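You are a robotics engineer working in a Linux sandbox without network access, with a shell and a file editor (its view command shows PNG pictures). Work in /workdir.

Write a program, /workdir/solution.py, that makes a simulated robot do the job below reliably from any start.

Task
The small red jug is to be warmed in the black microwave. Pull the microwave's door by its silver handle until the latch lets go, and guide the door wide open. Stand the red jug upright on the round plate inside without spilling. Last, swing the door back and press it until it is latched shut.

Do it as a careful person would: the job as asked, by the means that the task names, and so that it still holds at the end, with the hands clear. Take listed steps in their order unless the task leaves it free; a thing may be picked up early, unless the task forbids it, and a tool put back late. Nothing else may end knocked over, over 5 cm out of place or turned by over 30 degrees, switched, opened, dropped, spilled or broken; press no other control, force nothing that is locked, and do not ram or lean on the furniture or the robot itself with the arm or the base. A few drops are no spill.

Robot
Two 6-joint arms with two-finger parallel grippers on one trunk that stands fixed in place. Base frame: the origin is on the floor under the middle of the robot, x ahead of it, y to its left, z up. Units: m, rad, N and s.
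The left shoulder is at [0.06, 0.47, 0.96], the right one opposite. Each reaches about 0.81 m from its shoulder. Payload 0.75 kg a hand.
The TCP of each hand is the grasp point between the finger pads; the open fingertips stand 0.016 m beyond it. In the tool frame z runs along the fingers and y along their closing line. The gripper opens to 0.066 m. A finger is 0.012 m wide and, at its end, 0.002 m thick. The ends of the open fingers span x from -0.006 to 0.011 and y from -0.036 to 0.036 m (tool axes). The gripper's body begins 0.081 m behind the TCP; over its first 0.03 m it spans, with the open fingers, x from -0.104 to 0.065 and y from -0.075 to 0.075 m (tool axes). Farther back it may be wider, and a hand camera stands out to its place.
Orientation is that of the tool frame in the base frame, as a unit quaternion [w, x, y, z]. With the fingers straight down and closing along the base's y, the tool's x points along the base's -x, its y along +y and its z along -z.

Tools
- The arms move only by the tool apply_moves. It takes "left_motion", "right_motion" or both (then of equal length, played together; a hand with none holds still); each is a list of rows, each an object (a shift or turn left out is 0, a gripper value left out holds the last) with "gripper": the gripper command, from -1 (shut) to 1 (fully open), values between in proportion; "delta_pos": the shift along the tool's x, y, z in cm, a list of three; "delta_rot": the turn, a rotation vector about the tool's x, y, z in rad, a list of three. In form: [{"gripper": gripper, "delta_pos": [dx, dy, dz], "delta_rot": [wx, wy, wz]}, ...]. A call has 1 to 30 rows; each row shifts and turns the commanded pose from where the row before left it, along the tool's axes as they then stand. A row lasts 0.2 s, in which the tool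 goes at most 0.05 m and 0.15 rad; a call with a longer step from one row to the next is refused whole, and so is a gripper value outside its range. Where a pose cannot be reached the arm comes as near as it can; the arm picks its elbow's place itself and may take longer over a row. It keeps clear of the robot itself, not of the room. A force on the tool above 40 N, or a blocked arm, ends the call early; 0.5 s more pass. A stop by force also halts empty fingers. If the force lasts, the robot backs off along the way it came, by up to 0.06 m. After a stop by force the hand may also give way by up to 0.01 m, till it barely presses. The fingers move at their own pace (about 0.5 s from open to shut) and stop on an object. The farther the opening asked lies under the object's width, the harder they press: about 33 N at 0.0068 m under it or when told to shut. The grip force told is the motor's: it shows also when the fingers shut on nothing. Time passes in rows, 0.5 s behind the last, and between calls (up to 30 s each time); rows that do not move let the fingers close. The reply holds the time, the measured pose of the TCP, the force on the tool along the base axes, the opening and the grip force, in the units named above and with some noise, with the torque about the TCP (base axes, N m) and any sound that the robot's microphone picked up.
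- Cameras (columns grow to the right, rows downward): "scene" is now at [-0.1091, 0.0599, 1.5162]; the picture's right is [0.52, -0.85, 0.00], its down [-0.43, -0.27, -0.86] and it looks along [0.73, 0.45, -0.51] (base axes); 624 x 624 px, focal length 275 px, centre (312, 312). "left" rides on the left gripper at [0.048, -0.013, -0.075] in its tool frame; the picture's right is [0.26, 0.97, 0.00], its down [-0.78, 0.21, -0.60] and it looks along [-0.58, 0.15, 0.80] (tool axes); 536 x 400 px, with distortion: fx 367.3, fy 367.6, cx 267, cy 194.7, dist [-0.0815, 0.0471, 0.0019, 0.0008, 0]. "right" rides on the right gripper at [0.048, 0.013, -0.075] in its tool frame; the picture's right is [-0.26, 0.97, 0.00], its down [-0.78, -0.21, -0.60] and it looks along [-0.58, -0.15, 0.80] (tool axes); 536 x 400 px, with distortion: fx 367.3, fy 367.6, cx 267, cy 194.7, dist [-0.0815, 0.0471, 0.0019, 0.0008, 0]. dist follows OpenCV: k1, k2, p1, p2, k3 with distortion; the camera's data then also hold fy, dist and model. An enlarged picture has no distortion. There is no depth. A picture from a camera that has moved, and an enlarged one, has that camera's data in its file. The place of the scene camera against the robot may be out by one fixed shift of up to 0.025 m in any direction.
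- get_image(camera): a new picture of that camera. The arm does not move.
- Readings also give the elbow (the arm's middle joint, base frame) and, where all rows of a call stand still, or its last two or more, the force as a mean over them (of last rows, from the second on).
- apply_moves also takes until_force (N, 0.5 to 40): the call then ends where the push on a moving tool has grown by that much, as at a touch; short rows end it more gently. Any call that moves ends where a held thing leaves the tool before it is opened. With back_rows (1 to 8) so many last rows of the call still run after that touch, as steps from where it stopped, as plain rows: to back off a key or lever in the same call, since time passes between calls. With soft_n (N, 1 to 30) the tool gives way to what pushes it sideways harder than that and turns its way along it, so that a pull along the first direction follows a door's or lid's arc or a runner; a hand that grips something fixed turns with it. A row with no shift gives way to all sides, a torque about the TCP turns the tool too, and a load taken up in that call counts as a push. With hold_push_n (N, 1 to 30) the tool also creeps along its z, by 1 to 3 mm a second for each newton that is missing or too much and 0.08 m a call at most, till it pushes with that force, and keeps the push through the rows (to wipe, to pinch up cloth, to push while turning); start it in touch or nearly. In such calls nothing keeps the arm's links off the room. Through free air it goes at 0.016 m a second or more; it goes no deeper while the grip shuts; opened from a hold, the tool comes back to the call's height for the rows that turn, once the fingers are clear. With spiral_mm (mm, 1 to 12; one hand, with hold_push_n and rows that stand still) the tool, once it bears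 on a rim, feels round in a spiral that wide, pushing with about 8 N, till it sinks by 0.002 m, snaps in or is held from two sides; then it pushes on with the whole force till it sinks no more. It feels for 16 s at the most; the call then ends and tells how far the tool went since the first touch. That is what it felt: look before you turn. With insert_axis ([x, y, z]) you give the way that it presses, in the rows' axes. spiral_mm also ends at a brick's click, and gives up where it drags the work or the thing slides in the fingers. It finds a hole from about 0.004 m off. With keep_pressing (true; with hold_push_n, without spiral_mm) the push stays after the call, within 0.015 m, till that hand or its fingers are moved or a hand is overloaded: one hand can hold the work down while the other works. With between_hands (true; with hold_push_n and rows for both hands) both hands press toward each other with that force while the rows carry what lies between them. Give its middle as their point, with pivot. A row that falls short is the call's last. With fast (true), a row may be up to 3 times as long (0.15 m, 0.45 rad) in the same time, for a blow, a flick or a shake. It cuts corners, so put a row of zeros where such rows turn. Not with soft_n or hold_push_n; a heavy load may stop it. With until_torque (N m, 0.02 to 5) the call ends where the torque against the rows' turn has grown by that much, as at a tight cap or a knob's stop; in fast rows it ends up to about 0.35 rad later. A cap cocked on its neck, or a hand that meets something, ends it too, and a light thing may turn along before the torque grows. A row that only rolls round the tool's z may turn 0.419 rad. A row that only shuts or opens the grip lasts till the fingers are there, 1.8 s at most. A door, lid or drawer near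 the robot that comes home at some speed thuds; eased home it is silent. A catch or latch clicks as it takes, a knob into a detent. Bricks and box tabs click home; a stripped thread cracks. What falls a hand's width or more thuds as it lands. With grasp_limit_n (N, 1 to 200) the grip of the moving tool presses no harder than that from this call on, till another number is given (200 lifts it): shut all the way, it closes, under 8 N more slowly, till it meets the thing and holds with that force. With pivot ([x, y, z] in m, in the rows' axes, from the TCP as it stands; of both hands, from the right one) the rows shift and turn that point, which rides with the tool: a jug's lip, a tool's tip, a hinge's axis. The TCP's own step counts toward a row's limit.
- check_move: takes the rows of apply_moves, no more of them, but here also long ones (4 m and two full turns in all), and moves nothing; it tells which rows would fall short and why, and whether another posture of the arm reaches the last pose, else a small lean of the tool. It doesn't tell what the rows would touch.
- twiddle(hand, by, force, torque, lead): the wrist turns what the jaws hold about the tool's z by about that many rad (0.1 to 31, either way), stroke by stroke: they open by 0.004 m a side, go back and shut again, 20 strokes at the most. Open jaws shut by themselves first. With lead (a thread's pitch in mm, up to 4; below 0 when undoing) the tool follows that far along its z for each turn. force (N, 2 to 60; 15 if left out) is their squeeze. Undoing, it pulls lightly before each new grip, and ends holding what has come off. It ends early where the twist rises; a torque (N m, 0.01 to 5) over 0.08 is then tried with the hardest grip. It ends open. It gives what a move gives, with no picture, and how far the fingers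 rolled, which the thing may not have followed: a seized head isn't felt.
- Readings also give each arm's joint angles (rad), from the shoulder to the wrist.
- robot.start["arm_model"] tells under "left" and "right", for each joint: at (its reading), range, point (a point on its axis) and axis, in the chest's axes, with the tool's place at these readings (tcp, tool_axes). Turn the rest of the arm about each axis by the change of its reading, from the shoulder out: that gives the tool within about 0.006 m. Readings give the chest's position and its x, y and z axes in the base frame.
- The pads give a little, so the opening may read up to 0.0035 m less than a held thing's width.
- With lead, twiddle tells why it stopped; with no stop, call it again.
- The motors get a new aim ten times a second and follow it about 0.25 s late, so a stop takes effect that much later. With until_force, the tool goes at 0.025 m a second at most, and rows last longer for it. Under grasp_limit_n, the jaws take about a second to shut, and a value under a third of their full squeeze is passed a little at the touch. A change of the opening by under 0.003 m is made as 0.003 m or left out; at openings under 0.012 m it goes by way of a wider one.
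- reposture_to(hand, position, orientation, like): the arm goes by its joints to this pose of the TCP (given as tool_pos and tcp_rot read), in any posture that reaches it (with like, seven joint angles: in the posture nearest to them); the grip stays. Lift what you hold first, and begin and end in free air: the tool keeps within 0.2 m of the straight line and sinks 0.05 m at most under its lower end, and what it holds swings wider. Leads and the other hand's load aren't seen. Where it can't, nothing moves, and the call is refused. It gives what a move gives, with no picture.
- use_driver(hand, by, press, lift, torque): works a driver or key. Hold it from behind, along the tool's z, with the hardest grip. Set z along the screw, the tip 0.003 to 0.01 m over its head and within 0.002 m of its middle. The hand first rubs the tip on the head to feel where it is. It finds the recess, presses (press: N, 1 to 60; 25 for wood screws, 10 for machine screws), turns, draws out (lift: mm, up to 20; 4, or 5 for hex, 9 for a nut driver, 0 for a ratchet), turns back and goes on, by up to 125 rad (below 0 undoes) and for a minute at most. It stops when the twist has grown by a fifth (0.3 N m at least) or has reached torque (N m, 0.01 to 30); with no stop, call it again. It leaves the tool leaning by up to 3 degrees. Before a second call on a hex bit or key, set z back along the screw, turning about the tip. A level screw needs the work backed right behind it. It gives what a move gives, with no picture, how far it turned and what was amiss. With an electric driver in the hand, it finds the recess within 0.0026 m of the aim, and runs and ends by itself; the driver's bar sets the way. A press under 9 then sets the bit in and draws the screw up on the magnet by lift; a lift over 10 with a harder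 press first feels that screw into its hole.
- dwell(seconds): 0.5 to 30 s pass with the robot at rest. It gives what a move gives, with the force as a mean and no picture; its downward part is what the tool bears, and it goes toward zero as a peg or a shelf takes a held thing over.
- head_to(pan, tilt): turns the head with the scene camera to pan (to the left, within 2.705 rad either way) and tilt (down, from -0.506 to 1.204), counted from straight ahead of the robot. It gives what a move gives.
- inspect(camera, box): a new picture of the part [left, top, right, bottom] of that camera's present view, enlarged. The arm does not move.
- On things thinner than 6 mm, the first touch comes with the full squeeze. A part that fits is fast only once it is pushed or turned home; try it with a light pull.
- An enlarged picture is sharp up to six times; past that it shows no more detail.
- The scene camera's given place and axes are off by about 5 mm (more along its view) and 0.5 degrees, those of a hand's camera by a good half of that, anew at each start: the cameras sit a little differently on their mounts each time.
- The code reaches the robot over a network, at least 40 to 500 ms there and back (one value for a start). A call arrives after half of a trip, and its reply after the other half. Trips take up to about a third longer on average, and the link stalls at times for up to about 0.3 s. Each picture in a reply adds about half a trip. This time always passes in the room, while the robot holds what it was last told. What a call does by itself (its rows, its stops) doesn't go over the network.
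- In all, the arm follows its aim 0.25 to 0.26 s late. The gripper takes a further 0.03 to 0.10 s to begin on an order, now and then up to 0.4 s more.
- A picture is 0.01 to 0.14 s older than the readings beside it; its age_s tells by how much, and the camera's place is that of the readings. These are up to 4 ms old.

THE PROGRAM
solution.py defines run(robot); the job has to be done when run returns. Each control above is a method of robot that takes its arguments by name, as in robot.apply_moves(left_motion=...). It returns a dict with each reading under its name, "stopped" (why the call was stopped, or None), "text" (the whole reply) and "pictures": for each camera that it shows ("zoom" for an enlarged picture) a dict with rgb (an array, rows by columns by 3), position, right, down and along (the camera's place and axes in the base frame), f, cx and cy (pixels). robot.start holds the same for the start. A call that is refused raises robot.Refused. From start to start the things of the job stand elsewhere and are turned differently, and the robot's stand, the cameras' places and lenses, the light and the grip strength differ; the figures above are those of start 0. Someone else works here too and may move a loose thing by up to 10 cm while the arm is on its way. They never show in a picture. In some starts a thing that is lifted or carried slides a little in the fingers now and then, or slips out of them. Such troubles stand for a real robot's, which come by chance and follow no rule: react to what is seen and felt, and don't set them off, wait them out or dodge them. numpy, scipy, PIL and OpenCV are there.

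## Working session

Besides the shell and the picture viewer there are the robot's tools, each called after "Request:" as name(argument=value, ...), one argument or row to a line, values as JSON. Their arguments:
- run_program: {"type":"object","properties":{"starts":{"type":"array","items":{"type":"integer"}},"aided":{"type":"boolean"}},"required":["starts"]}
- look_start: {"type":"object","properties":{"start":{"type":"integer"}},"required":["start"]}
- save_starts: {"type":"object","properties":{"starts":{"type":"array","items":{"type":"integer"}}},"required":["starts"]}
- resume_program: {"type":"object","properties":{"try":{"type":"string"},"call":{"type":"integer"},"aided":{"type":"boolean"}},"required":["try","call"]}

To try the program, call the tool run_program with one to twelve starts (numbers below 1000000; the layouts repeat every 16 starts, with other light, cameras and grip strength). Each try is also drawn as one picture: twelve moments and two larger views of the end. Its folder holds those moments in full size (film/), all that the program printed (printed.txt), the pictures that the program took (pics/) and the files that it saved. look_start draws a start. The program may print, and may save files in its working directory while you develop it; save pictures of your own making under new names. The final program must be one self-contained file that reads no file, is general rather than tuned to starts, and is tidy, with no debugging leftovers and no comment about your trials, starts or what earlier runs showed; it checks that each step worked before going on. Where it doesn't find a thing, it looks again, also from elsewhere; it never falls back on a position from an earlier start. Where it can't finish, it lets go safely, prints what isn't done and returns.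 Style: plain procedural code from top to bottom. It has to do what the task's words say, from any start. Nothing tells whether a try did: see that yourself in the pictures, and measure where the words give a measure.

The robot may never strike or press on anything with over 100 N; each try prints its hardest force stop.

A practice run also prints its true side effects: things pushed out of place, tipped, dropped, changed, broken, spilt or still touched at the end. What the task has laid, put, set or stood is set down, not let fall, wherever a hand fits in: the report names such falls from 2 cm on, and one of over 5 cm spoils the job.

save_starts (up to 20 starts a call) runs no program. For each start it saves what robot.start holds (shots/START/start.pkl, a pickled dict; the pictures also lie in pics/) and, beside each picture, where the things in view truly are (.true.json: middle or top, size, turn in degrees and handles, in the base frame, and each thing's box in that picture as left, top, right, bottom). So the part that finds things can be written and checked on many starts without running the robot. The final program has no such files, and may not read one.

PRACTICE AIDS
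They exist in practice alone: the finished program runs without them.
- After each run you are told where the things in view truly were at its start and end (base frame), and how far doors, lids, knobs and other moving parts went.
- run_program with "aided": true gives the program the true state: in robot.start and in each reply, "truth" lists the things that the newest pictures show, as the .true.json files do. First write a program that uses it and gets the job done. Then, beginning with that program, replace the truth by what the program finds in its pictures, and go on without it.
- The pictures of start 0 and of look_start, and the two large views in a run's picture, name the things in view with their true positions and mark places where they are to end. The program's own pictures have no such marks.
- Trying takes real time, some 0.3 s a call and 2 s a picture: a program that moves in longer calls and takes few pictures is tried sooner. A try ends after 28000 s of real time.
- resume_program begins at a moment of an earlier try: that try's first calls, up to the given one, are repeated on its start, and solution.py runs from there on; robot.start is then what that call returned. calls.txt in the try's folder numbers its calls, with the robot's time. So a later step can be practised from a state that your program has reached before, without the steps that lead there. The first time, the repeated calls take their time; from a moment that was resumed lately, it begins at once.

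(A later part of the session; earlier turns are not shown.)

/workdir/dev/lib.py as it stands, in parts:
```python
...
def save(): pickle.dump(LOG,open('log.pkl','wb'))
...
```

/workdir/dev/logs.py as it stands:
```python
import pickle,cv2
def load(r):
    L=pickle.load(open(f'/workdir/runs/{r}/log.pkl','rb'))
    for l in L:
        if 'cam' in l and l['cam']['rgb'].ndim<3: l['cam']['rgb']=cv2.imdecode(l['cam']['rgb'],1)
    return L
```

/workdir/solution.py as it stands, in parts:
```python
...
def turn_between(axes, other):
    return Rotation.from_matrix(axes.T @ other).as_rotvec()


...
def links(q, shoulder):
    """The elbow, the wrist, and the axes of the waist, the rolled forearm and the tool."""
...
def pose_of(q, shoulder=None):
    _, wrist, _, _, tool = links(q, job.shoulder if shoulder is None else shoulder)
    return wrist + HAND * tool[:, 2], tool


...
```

```bash
cd /workdir
cat > dev/mv.py <<'E'
# mv.py RUN t0 t1 : command minus measured per move
import sys;sys.path[:0]=['/workdir','/workdir/dev']
from logs import load
from solution import *
np.set_printoptions(precision=2,suppress=True,linewidth=250,sign=' ',floatmode='fixed')
L=load(sys.argv[1]);t0,t1=float(sys.argv[2]),float(sys.argv[3]);last=None
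for l in L:
    if l['tag']=='move':
        if last is not None and t0<=l['clock']<=t1:
            print('%5.0f'%l['clock'],'q',np.degrees(l['qm']).round().astype(int),'dq',np.degrees(l['qm']-last),'c-m',np.degrees(l['qc']-l['qm']),'g-m',np.degrees(l['goal']-l['qm']),'F',l['F'],'w',l['w'])
        last=l['qm']
    elif t0<=l['clock']<=t1: print('   --',l['tag'],*[str(s)[:60] for s in l['shown'][:2]])
E
python3 dev/mv.py 025_start37 284 356
```

```text
  285 q [-6  3 80 -1 29  0] dq [ -0.07   7.89  -2.33   0.09 -13.11   0.36] c-m [ 0.02  0.42 -1.35  0.02 -0.22 -0.01] g-m [-0.11  0.00 -0.22 -0.56  0.35 -0.33] F [-13.9, 2.0, -7.3] w 0.066
   -- settle 0 2.527185624589649
   -- ahead [-0.00 -0.00  0.00]
  288 q [-6 13 70 -1 29  0] dq [-0.17 10.22 -9.62  0.51 -0.60 -0.44] c-m [ 0.19  0.24 -1.47 -0.49  0.41  0.43] g-m [ 0.06 -0.09 -0.34 -1.06  0.56  0.11] F [-17.0, 0.6, -6.9] w 0.066
  289 q [-6 12 70 -2 29  0] dq [ 0.15 -1.05 -0.39 -1.37  0.76  0.47] c-m [ 0.24 -1.83 -1.42 -0.31  0.87  0.06] g-m [-0.08  0.97  0.05  0.31 -0.20 -0.36] F [5.4, -1.0, -4.7] w 0.066
  290 q [-6 12 70 -2 28  0] dq [-0.22  0.61  0.02  0.27 -1.16 -0.59] c-m [ 0.02  0.60 -1.39 -0.08  0.78  0.01] g-m [ 0.13  0.36  0.03  0.04  0.95  0.23] F [-2.4, 1.3, 3.4] w 0.066
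  291 q [-6 13 69 -2 29 -1] dq [ 0.04  0.54 -0.14  0.08  1.00 -0.06] c-m [ 0.33  0.42 -1.21 -0.12  0.81  0.36] g-m [ 0.10 -0.18  0.17 -0.04 -0.05  0.30] F [-6.6, -0.7, -1.3] w 0.066
   -- settle 3 1.4005695639456923
   -- ahead [-0.00 -0.00  0.00]
  294 q [-6 22 59 -2 31  0] dq [  0.07   9.28 -10.65  -0.06   1.79   0.04] c-m [ 0.26  0.28 -1.23 -0.05  0.48  0.33] g-m [ 0.03 -0.24  0.16  0.02 -0.39  0.26] F [-21.2, 1.8, -10.4] w 0.066
  295 q [-6 22 60 -2 31  0] dq [ 0.04 -0.19  0.69 -0.06  0.02  0.21] c-m [ 0.24 -2.35 -0.09  0.03  0.11  0.38] g-m [-0.02 -0.05 -0.53  0.08 -0.41  0.05] F [24.4, -3.0, 7.2] w 0.066
  296 q [-6 22 59 -2 31  0] dq [ 0.05 -0.23 -0.71 -0.33 -0.05  0.37] c-m [ 0.18 -2.17 -1.05  0.45 -0.25  0.06] g-m [-0.07  0.18  0.17  0.42 -0.36 -0.32] F [2.7, -0.5, -5.6] w 0.066
  297 q [-6 22 60 -1 30  0] dq [-0.15  0.01  1.19  1.04 -1.26 -0.51] c-m [ 0.11  0.46 -1.10 -0.17  0.65  0.20] g-m [ 0.09  0.17 -1.01 -0.62  0.90  0.19] F [3.8, 0.2, 7.2] w 0.066
  298 q [-6 22 60 -1 30 -1] dq [-0.07  0.23 -0.35 -0.19  0.51 -0.27] c-m [ 0.34  0.40 -1.72 -0.75  0.87  0.52] g-m [ 0.16 -0.06 -0.67 -0.43  0.40  0.46] F [-21.5, 1.5, -9.3] w 0.066
   -- settle 4 5.081714004419502
   -- at jug [ 0.00 -0.00 -0.00]
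  300 q [-6 22 59 -2 31  0] dq [ 0.10  0.19 -0.40 -0.61  0.35  0.27] c-m [ 0.23  0.21 -1.32 -0.14  0.52  0.26] g-m [ 0.06 -0.25 -0.26  0.18  0.04  0.19] F [-21.5, 2.0, -3.5] w 0.0471
  303 q [-6 21 58 -3 33  0] dq [ 0.12 -0.97 -1.25 -0.62  2.75  0.71] c-m [ 0.11 -2.73 -0.51  0.48 -0.48 -0.46] g-m [-0.07 -0.59  0.55  0.79 -0.95 -0.52] F [3.2, 0.7, -9.4] w 0.0471
   -- lifted 0.0471 [-0.01 -0.00  0.01]
   -- carry [ 0.19 -0.20  0.91] [-0.07 -0.20  0.97]
  310 q [ -4  -6 112  -2   5   0] dq [  1.54 -26.87  54.52   0.23 -28.23  -0.62] c-m [  0.17  13.90  13.28   0.25 -27.22   0.17] g-m [ -0.01  13.19  14.06   0.56 -27.65   0.11] F [-0.2, 1.0, 5.3] w 0.0471
  313 q [ -4   8 126  -2 -22   0] dq [  0.14  14.00  13.19   0.34 -27.09  -0.08] c-m [ 0.03 -0.10  0.09 -0.09 -0.12  0.24] g-m [-0.15 -0.82  0.87  0.22 -0.56  0.18] F [2.4, 1.4, 5.6] w 0.0471
  314 q [ -4   8 126  -1 -22  -1] dq [ 0.01 -0.14  0.44  1.14 -0.36 -0.65] c-m [-0.05 -2.15  0.33 -1.09 -0.31  1.11] g-m [-0.15 -0.68  0.43 -0.92 -0.19  0.83] F [14.8, -1.3, -8.0] w 0.0471
  315 q [ -4   8 127  -2 -22   0] dq [-0.24 -0.66  0.39 -0.92 -0.14  1.41] c-m [ 0.04 -2.17  0.37 -0.13 -0.37  0.35] g-m [ 0.08 -0.02  0.03  0.00 -0.06 -0.59] F [14.9, -0.3, -8.4] w 0.0471
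   -- settle 2 1.8097810802488783
   -- mouth 0.0471 [ 0.00 -0.00 -0.00]
  322 q [-3 43 65 -1  4 -1] dq [  1.60  35.76 -61.79   0.98  25.94  -0.88] c-m [  0.16  13.15 -26.53  -1.11  12.41   1.23] g-m [  0.13  13.58 -25.48  -0.98  11.94   0.29] F [-22.8, 1.0, -0.2] w 0.0471
  325 q [-3 58 37 -2 17  1] dq [  0.01  14.27 -27.44  -1.09  13.33   1.09] c-m [ 0.15 -1.12  0.91 -0.03 -0.92  0.14] g-m [ 0.12 -0.69  1.96  0.11 -1.39 -0.81] F [-33.2, 2.1, -2.1] w 0.0471
   -- inside 0.0471 [ 0.00 -0.00  0.00]
  326 q [-3 58 38 -2 15  1] dq [ 0.05  0.23  0.46 -0.07 -2.09  0.04] c-m [ 0.10 -1.17  2.24  0.05 -0.21  0.10] g-m [ 0.07 -0.73  1.91  0.19  0.10 -0.84] F [6.8, -1.7, 4.9] w 0.0471
  327 q [-3 58 38 -2 14  1] dq [ 0.01 -0.24  0.67 -0.11 -0.75  0.12] c-m [ 0.10 -0.78  1.86  0.16  0.10 -0.02] g-m [ 0.07 -0.35  1.53  0.30  0.42 -0.96] F [29.5, -1.4, 8.9] w 0.0471
   -- down 9.000000000000002 [ 3.26 -1.32 18.64]
   -- cut stopped in row 2 (left hand): the force on the tool passed i ['stops so far: 1, the hardest at 40 N', 'stopped in row 2 (
  330 q [-3 58 38 -3 15  2] dq [-0.02 -0.01 -0.54 -0.96  0.98  1.12] c-m [ 0.01  0.00 -0.01 -0.63  0.01  0.23] g-m [ 0.01  0.00 -0.01 -0.63  0.01  0.23] F [-8.3, 1.0, -0.7] w 0.066
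   -- released [ 0.00 -0.00  0.02]
   -- cut stopped in row 5 (left hand): the force on the tool passed i ['stops so far: 2, the hardest at 40 N', 'stopped in row 5 (
   -- ahead [ 0.00 -0.00  0.00]
   -- cut stopped in row 5 (left hand): the force on the tool passed i ['stops so far: 3, the hardest at 40 N', 'stopped in row 5 (
   -- snapshot placed
  338 q [-37  30  60   2  76 -16] dq [-34.23 -27.29  22.48   4.89  60.91 -17.72] c-m [ 0.19  1.37 -2.05 -1.30  1.51  0.29] g-m [ 0.23  1.68 -1.00 -0.44  1.83  0.09] F [-15.5, 12.1, -4.7] w 0.066
  339 q [-37  31  59   2  77 -16] dq [-0.04  0.92 -1.17  0.65  0.70  0.24] c-m [ 0.30  1.13 -1.57 -1.23  1.60  0.79] g-m [ 0.27  0.75  0.17 -1.09  1.12 -0.15] F [-17.2, 14.4, -6.6] w 0.066
  340 q [-37  32  60   2  78 -16] dq [ 0.18  0.89  0.73 -0.56  1.06 -0.05] c-m [ 0.39  0.93 -0.22 -1.35  1.22  0.19] g-m [ 0.09 -0.14 -0.56 -0.53  0.06 -0.10] F [-2.5, 1.2, 2.0] w 0.066
  342 q [-37  31  58   1  78 -16] dq [ 0.08 -1.50 -1.58 -0.49  0.41 -0.11] c-m [ 0.40 -1.70 -0.54 -1.39  0.88  0.20] g-m [ 0.01  1.36  1.03 -0.04 -0.34  0.01] F [3.6, -3.3, -5.3] w 0.066
  343 q [-37  32  59   1  77 -16] dq [ 0.01  1.43  0.91 -0.19 -0.90 -0.03] c-m [ 0.40  0.86 -0.10 -1.25  0.93  0.24] g-m [ 0.00 -0.07  0.12  0.15  0.55  0.04] F [1.9, -1.5, 6.4] w 0.066
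   -- settle 4 2.4323180933800908
   -- spoon 0.79308826 [-0.12 -0.48  0.86]
  345 q [-34  55  31   0  82 -13] dq [  2.21  23.34 -28.03  -0.74   4.80   3.04] c-m [ 0.26  0.77 -0.62 -0.98  1.02  0.12] g-m [-0.14 -0.03  0.26  0.41  0.14 -0.66] F [-24.6, 16.3, -3.8] w 0.0301
  346 q [-34  55  33   1  80 -13] dq [-0.04 -0.03  1.52  0.16 -2.06 -0.30] c-m [ 0.30 -1.32  1.37 -1.11 -0.08  0.07] g-m [-0.10 -0.19  1.59  0.28 -0.46 -0.50] F [19.2, -13.3, 2.1] w 0.0301
  347 q [-34  55  34   1  79 -13] dq [ 0.07 -0.74  1.15  0.07 -0.77 -0.42] c-m [ 0.02 -2.27  0.90 -1.01  0.23 -0.07] g-m [-0.17  0.55  0.44  0.20  0.31 -0.08] F [15.3, -9.4, -2.9] w 0.0301
  348 q [-34  56  34   1  80 -14] dq [-0.10  1.16  0.18  0.33  0.82 -0.17] c-m [-0.06  0.11  1.16 -1.14  0.37  0.01] g-m [-0.08 -0.61  0.26 -0.13 -0.51  0.09] F [-13.7, 10.2, -0.2] w 0.0301
  350 q [-34  55  34   1  79 -13] dq [-0.06 -0.44  0.42 -0.14 -0.55  0.20] c-m [-0.08 -2.44  1.00 -1.12  0.26  0.37] g-m [-0.02 -0.17 -0.16  0.01  0.04 -0.11] F [27.6, -19.2, -0.2] w 0.0301
  351 q [-35  55  33   1  79 -14] dq [-0.07 -0.18 -1.37 -0.05  0.00 -0.13] c-m [-0.02 -2.42  0.33 -1.06  0.30  0.03] g-m [ 0.06  0.01  1.21  0.06  0.04  0.02] F [1.4, -0.6, -7.1] w 0.0301
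   -- settle 4 8.506675305942792
  352 q [-35  55  35   1  78 -14] dq [-0.04 -0.58  2.20  0.10 -0.94 -0.09] c-m [ 0.02 -1.74  1.13 -1.14  0.11  0.07] g-m [ 0.10  0.61  0.13 -0.02 -0.15  0.06] F [23.4, -16.7, 1.7] w 0.0301
  353 q [-35  54  36   1  78 -14] dq [-0.00 -0.04  0.92 -0.04 -0.78 -0.01] c-m [ 0.03 -1.48  0.73 -1.09  0.34  0.06] g-m [ 0.10  0.67 -0.27  0.03  0.08  0.04] F [22.6, -15.4, 1.4] w 0.0301
   -- down 3.0 [-0.50 -1.15  8.75]
  354 q [-35  54  36   1  77 -14] dq [-0.02 -0.03  0.09  0.24 -0.32  0.06] c-m [ 0.05 -1.13  1.14 -1.33  0.12 -0.03] g-m [ 0.13  0.75  0.15 -0.21 -0.15 -0.04] F [4.2, -3.1, 0.6] w 0.0301
   -- down 0.0 [ 0.49 -1.18  8.89]
  356 q [-35  55  36   1  78 -14] dq [-0.02  0.14 -0.29 -0.19  0.31 -0.11] c-m [ 0.07 -1.27  1.43 -1.15 -0.19  0.08] g-m [ 0.15  0.61  0.44 -0.02 -0.46  0.07] F [-1.1, 0.0, -0.2] w 0.0
   -- spoon gripped 0.0
```

View /workdir/runs/025_start37/film.png

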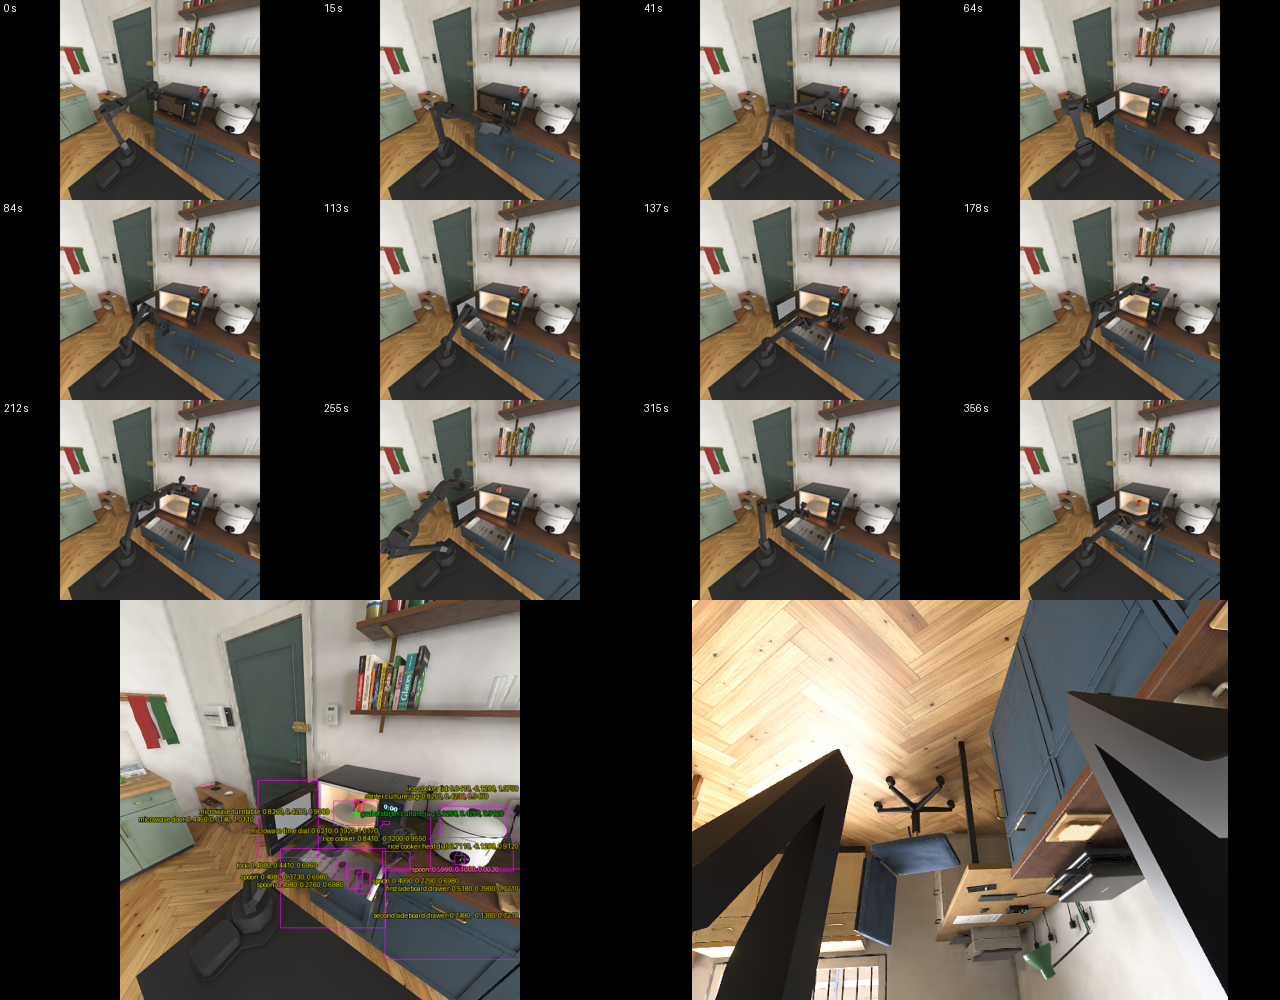

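```bash
cd /workdir; cat > dev/t23.py <<'E'
import sys;sys.path[:0]=['/workdir','/workdir/dev']
from logs import load
from solution import *
np.set_printoptions(precision=2,suppress=True,linewidth=250,sign=' ',floatmode='fixed')
from PIL import Image,ImageDraw
runs=sys.argv[1:];W=330;im=Image.new('RGB',(6*W,len(runs)*220),'white');d=ImageDraw.Draw(im)
for k,r in enumerate(runs):
    L=load(r);last=None;cut=False
    for l in L:
        if l['tag']=='cut' and l['clock']>12: cut=True
        if l['tag']!='move' or l['clock']<13: continue
        if last is not None and np.linalg.norm(pose_of(l['qm'],l['shoulder'])[0]-pose_of(l['qc'],l['shoulder'])[0])<.03:
            dq=np.degrees(l['qm']-last);e=np.degrees(l['qc']-l['qm']);w=links(l['qm'],l['shoulder'])[1]-l['shoulder']
            for j in range(6):
                if abs(dq[j])>.4 and abs(dq[j])<2.5:
                    x=j*W+W*np.hypot(*w[:2])/.65;y=k*220+110-35*e[j];c=('red' if dq[j]>0 else 'blue')
                    d.ellipse([x-2,y-2,x+2,y+2],fill=None if cut else c,outline=c)
        last=l['qm']
    for j in range(6):
        for v in(-2,-1,0,1,2): d.line([j*W,k*220+110-35*v,j*W+W-10,k*220+110-35*v],fill='gray' if v==0 else '#ddd')
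        d.text((j*W+2,k*220),f'{r} j{j}',fill='black')
im.save('/workdir/m.png')
E
python3 dev/t23.py 025_start37 025_start44 025_start41 025_start34 025_start45 024_start16 024_start17
```

```text
(no output)
```

View /workdir/m.png

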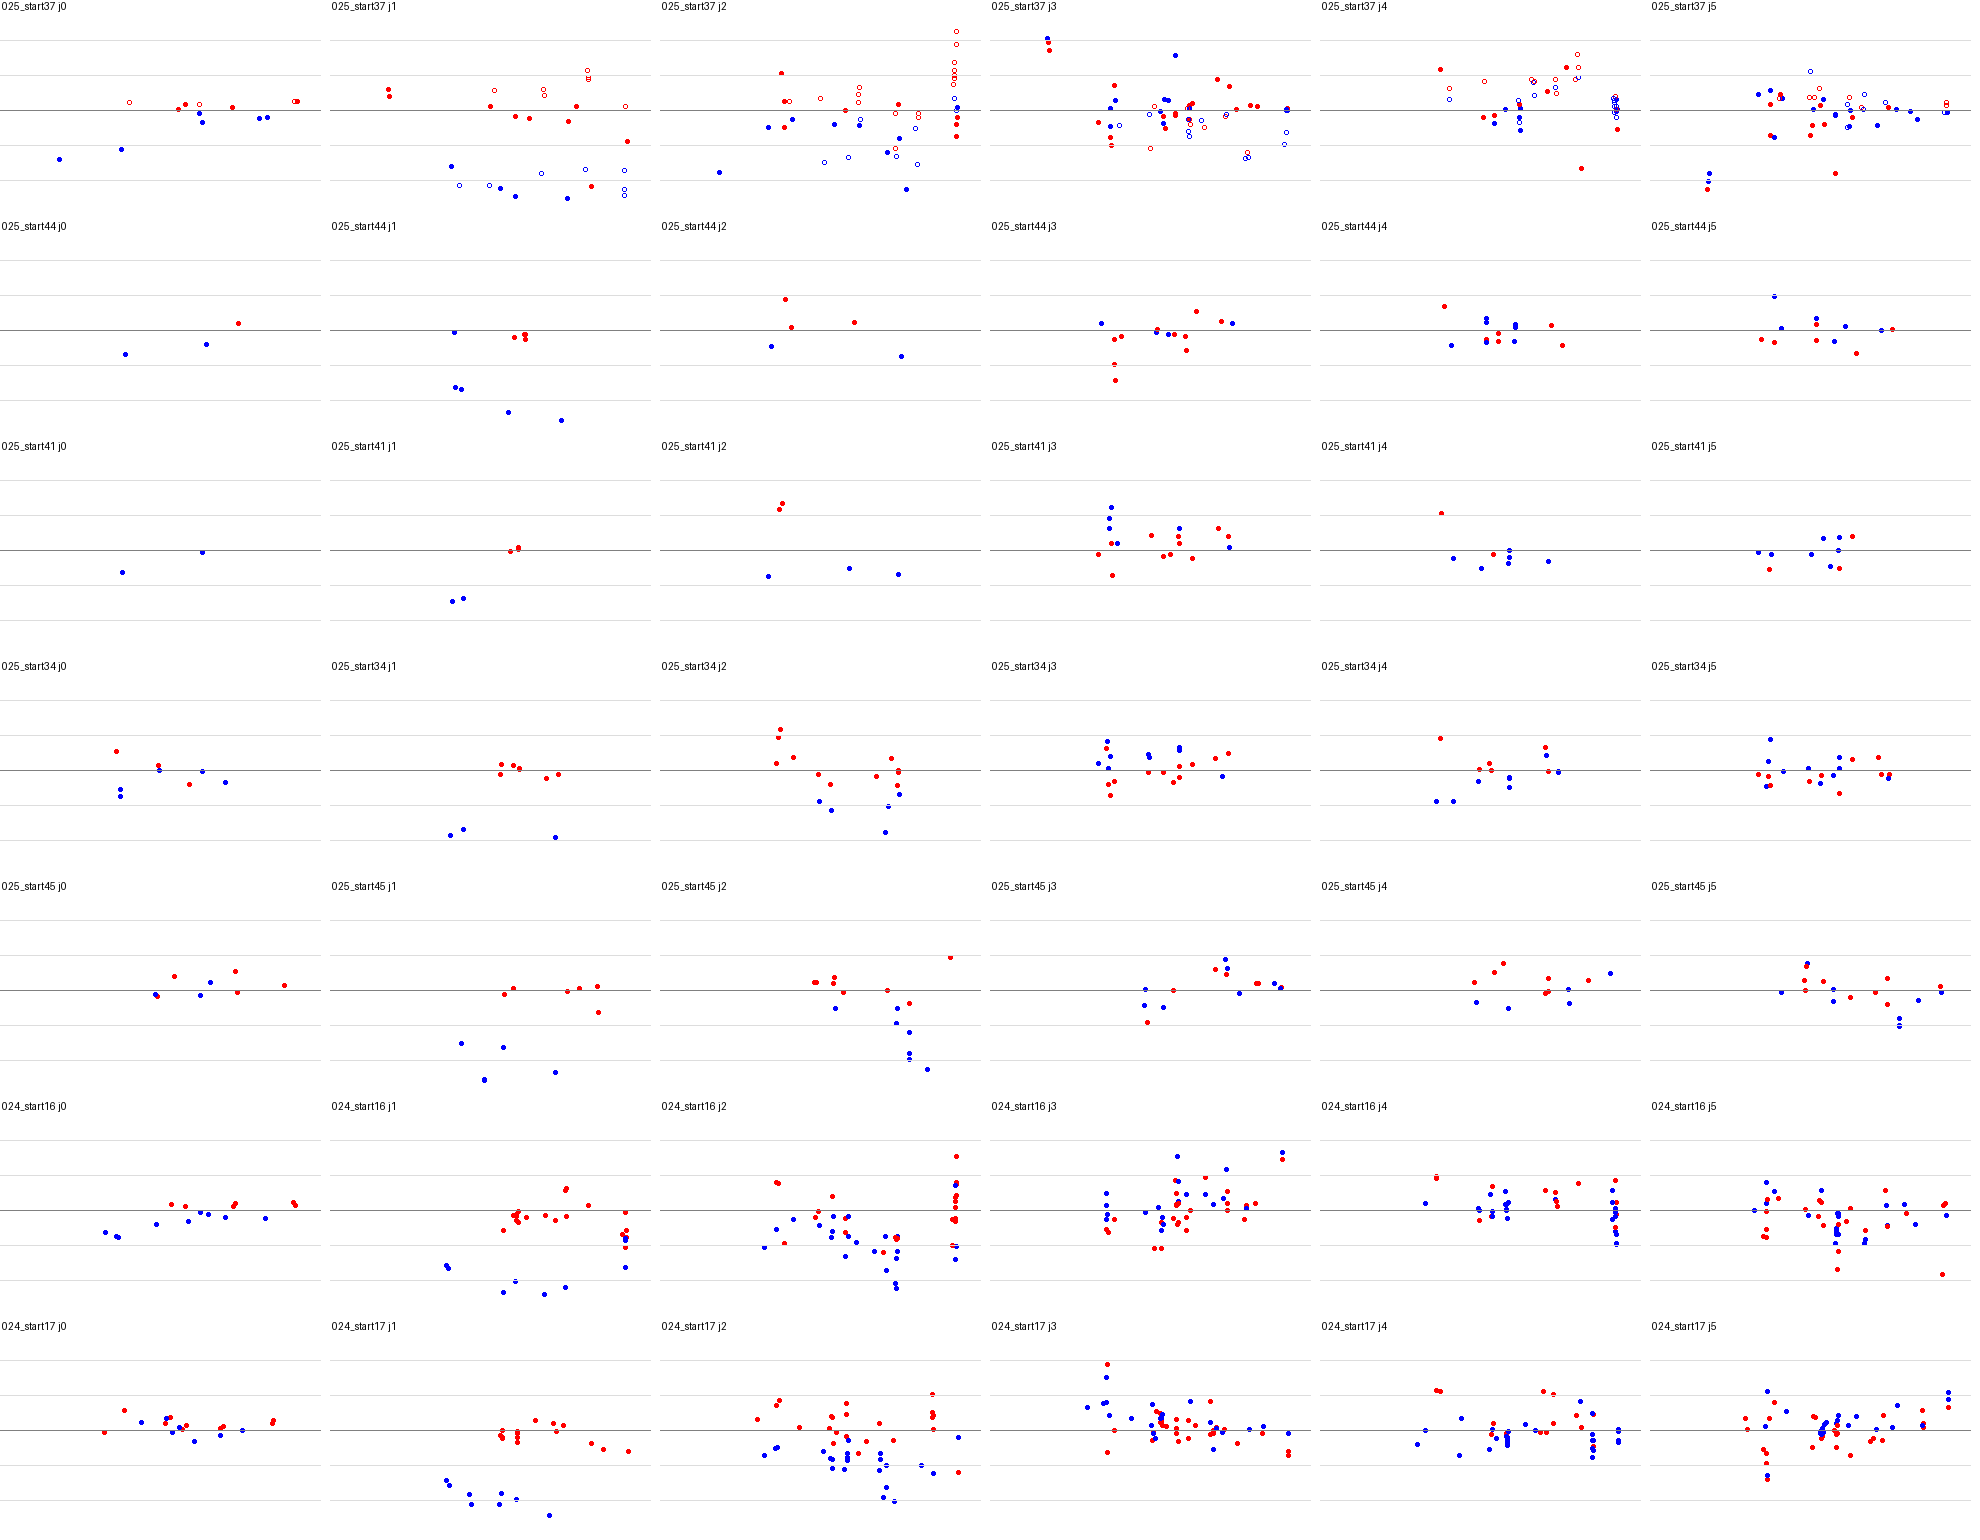

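```bash
cd /workdir; cat > dev/t24.py <<'E'
import sys;sys.path[:0]=['/workdir','/workdir/dev']
from logs import load
from solution import *
np.set_printoptions(precision=2,suppress=True,linewidth=250,sign=' ',floatmode='fixed')
D=[]
for r in sys.argv[1:]:
    L=load(r)
    for l in L:
        if l['tag']=='move': m=l
        elif l['tag']=='cut': m=None
        elif 'cam' in l and 'q' in l['cam'] and m:
            a,b=pose_of(m['qm'],m['shoulder']),pose_of(l['cam']['q'],m['shoulder'])
            D.append(np.r_[np.degrees(l['cam']['q']-m['qm']),1000*(b[0]-a[0]),np.degrees(turn_between(a[1],b[1]))]);print(r,l['tag'].ljust(14),D[-1])
print(np.std(D,0))
E
python3 dev/t24.py 025_start37 025_start45 | tail -50; python3 - <<'E'
import pickle
s=pickle.load(open('/workdir/shots/0/start.pkl','rb'));print(s['text'][:2500]);print({k:v for k,v in s['pictures']['left'].items() if k!='rgb'})
E
```

```text
025_start37 view           [ 0.06  0.14 -0.16  0.10 -0.09 -0.01  0.92  0.05 -0.36  0.05 -0.08 -0.07]
025_start37 view           [ 0.10  0.13 -0.19  0.08 -0.23  0.04  1.32 -0.40  0.32  0.19  0.09 -0.06]
025_start37 view           [ 0.08  0.05  0.04 -0.03  0.01  0.16  0.16  0.58 -0.66 -0.04  0.09  0.07]
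025_start37 tips           [-0.10  0.16 -0.14  0.24 -0.06  0.02  0.89 -0.36  0.04 -0.07 -0.04  0.23]
025_start37 ahead          [-0.07  0.29 -0.42  0.29  0.19 -0.12  0.95 -0.33 -0.21 -0.16  0.05  0.10]
025_start37 spoon          [ 0.05  0.07 -0.10 -0.07  0.18 -0.00 -0.05  0.10  0.10  0.05  0.15 -0.05]
025_start37 spoon gripped  [-0.02  0.12 -0.19 -0.02  0.18  0.01  0.32 -0.18 -0.36 -0.06  0.09  0.00]
025_start37 carried        [-0.00  0.14 -0.19  0.08  0.17 -0.03  0.28  0.13 -0.32 -0.11  0.08 -0.00]
025_start37 spoon          [-0.09 -0.03  0.04  0.19  0.01 -0.06 -0.28 -0.11  0.09 -0.16 -0.03  0.07]
025_start37 behind         [ 0.05  0.11 -0.36 -0.14  0.18  0.39  1.43 -0.60  0.47 -0.05 -0.04  0.18]
025_start37 spoon gripped  [-0.00  0.10 -0.27 -0.36  0.12  0.52  0.96 -0.19  0.03 -0.16  0.03  0.20]
025_start37 raised         [ 0.06 -0.11 -0.07 -0.11  0.23  0.29  0.32  0.06  0.35 -0.03  0.09  0.12]
025_start37 ahead          [-0.05  0.19 -0.18  0.46  0.10 -0.03  0.96  0.02 -0.63 -0.21  0.11  0.37]
025_start37 ahead          [ 0.06  0.27 -0.25 -0.07 -0.02  0.19  1.44  0.45 -0.36 -0.02 -0.00  0.10]
025_start37 ahead          [-0.05  0.19 -0.14  0.25  0.17 -0.16  0.65 -0.31 -1.01 -0.09  0.22  0.07]
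025_start37 laid           [ 0.06  0.15 -0.26 -0.06  0.09  0.26  1.08 -0.21 -0.25 -0.05 -0.01  0.16]
025_start37 ahead          [-0.06  0.23 -0.27  0.33  0.14 -0.04  1.03  0.10 -0.28 -0.17  0.11  0.23]
025_start37 ahead          [-0.09  0.22 -0.23  0.44 -0.09 -0.27  1.25 -0.24  0.04 -0.13 -0.09  0.15]
025_start37 ahead          [-0.01  0.22 -0.29  0.10  0.10  0.07  0.99 -0.05 -0.20 -0.04  0.03  0.16]
025_start37 at jug         [-0.01  0.18 -0.28  0.04  0.13  0.01  0.66 -0.14 -0.09 -0.01  0.03  0.05]
025_start37 lifted         [-0.00  0.14 -0.25  0.20  0.17 -0.07  0.47  0.30 -0.08 -0.10  0.06  0.10]
025_start37 mouth          [ 0.02  0.12 -0.17  0.24  0.11  0.15  0.69 -0.22 -0.21  0.08  0.06  0.37]
025_start37 inside         [-0.01  0.69 -1.36  0.47  0.73 -0.32  1.51  0.17 -0.14 -0.11  0.06  0.13]
025_start37 spoon          [-0.03  0.11 -0.04  0.10  0.04 -0.01  0.06  0.00 -0.83 -0.12  0.08  0.04]
025_start37 spoon gripped  [ 0.03 -0.02  0.07 -0.01 -0.03  0.09  0.11  0.33 -0.15 -0.00  0.01  0.06]
025_start45 view           [-0.05  0.05  0.06  0.15 -0.02 -0.18 -0.07 -0.21 -0.42  0.01 -0.06  0.02]
025_start45 view           [ 0.03 -0.12  0.18 -0.07 -0.12 -0.04 -0.48  0.39 -0.51  0.07  0.03 -0.08]
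025_start45 view           [ 0.12  0.07 -0.01 -0.25 -0.22  0.18  1.07  0.35  0.16 -0.10 -0.29 -0.02]
025_start45 view           [ 0.01  0.06 -0.07 -0.08  0.12 -0.13 -0.24  0.20 -0.46 -0.13  0.06 -0.13]
025_start45 view           [ 0.04  0.33 -0.52 -0.13  0.05  0.10  0.62 -1.03 -0.46 -0.10  0.06 -0.08]
025_start45 view           [ 0.06  0.02  0.10 -0.08 -0.23  0.03  0.41  0.33 -0.33 -0.05 -0.12 -0.10]
025_start45 tips           [-0.02  0.09 -0.08  0.14 -0.03 -0.16  0.56  0.07  0.05 -0.08 -0.03 -0.05]
025_start45 ahead          [ 0.03  0.08  0.02  0.02 -0.07 -0.11  0.57  0.12 -0.66 -0.04  0.02 -0.11]
025_start45 ahead          [-0.04  0.19 -0.03 -0.25 -0.20  0.15  1.15 -0.43 -0.94 -0.02 -0.13 -0.11]
025_start45 ahead          [-0.05  0.18 -0.17  0.17 -0.26 -0.24  1.24 -0.01 -0.53 -0.23 -0.05 -0.11]
025_start45 ahead          [-0.08 -0.06  0.23  0.40 -0.18 -0.28  0.01  0.22 -0.79 -0.21 -0.01  0.04]
025_start45 ahead          [-0.04  0.21 -0.17 -0.09 -0.11 -0.13  1.06 -0.36 -0.45 -0.02 -0.08 -0.21]
025_start45 ahead          [-0.05 -0.07  0.36  0.17 -0.40 -0.09  0.17 -0.11 -0.98 -0.08 -0.12  0.06]
025_start45 ahead          [-0.07  0.10  0.03 -0.17 -0.28  0.03  0.87 -0.42 -0.47 -0.09 -0.14 -0.15]
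025_start45 ahead          [-0.05  0.05  0.15  0.45 -0.31 -0.40  0.87  0.31 -0.74 -0.26 -0.12 -0.05]
025_start45 ahead          [-0.05  0.26 -0.23 -0.16 -0.14 -0.07  1.31 -0.50 -0.42 -0.01 -0.14 -0.19]
025_start45 ahead          [-0.10 -0.06  0.19  0.39 -0.20 -0.35 -0.00  0.02 -0.36 -0.18 -0.07 -0.02]
025_start45 ahead          [-0.03  0.10  0.06 -0.23 -0.26  0.01  0.91 -0.13 -0.67 -0.09 -0.14 -0.25]
025_start45 ahead          [-0.05  0.18 -0.32  0.20 -0.14 -0.31  0.91 -0.19  0.38 -0.16 -0.08 -0.07]
025_start45 at jug         [-0.01  0.30 -0.41  0.08 -0.08 -0.24  1.03  0.01 -0.38 -0.10 -0.12 -0.13]
025_start45 lifted         [-0.02 -0.23  0.12 -0.05 -0.29  0.00 -0.41  0.16  2.63 -0.14 -0.33  0.04]
025_start45 mouth          [-0.03  0.12 -0.15 -0.27  0.02  0.13  0.73  0.19 -0.09 -0.12 -0.01 -0.09]
025_start45 inside         [-0.00  0.22 -0.43  0.25  0.22 -0.31  0.68 -0.03 -0.05 -0.00  0.01 -0.06]
025_start45 ahead          [-0.00  0.05 -0.05 -0.28  0.05  0.23  0.16  0.23 -0.39 -0.07  0.05 -0.04]
[ 0.05  0.14  0.25  0.21  0.19  0.19  0.52  0.34  0.54  0.08  0.11  0.13]
clock: 0.0
left_tool_pos: [0.3209, 0.4168, 1.1422]
left_tcp_rot: [-0.003, 0.0, 1.0, 0.001]
left_ft_force: [0.9, -0.5, 0.3]
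left_moment: [0.01, 0.0, -0.02]
left_width: 0.066
left_grip_force: 0.1
left_joint angles: [0.201, -0.271, 0.0, 1.581, 0.0, 1.838, 0.199]
left_elbow: [0.0379, 0.4738, 1.2649]
right_tool_pos: [0.3008, -0.47, 1.1583]
right_tcp_rot: [-0.004, 0.002, 1.0, 0.001]
right_ft_force: [1.5, 0.0, 0.4]
right_moment: [0.01, -0.05, -0.02]
right_width: 0.066
right_grip_force: 0.0
right_joint angles: [0.0, -0.335, 0.0, 1.583, 0.002, 1.901, 0.002]
right_elbow: [0.0179, -0.47, 1.2631]
chest position: [-0.0001, -0.0001, 0.96]
chest axes: [[1.0, 0.0, 0.0], [0.0, 1.0, 0.0], [0.0, 0.0, 1.0]]
head pan, tilt: [0.55, 0.534]
{'position': array([0.2727, 0.4036, 1.2175]), 'right': array([-0.2549,  0.967 ,  0.0023]), 'down': array([0.7802, 0.2042, 0.5913]), 'along': array([ 0.5712,  0.1526, -0.8065]), 'f': 367.3, 'cx': 267.0, 'cy': 194.7, 'fy': 367.6, 'dist': array([-0.0815,  0.0471,  0.0019,  0.0008,  0.    ]), 'model': 'radial', 'age_s': 0.048}
```

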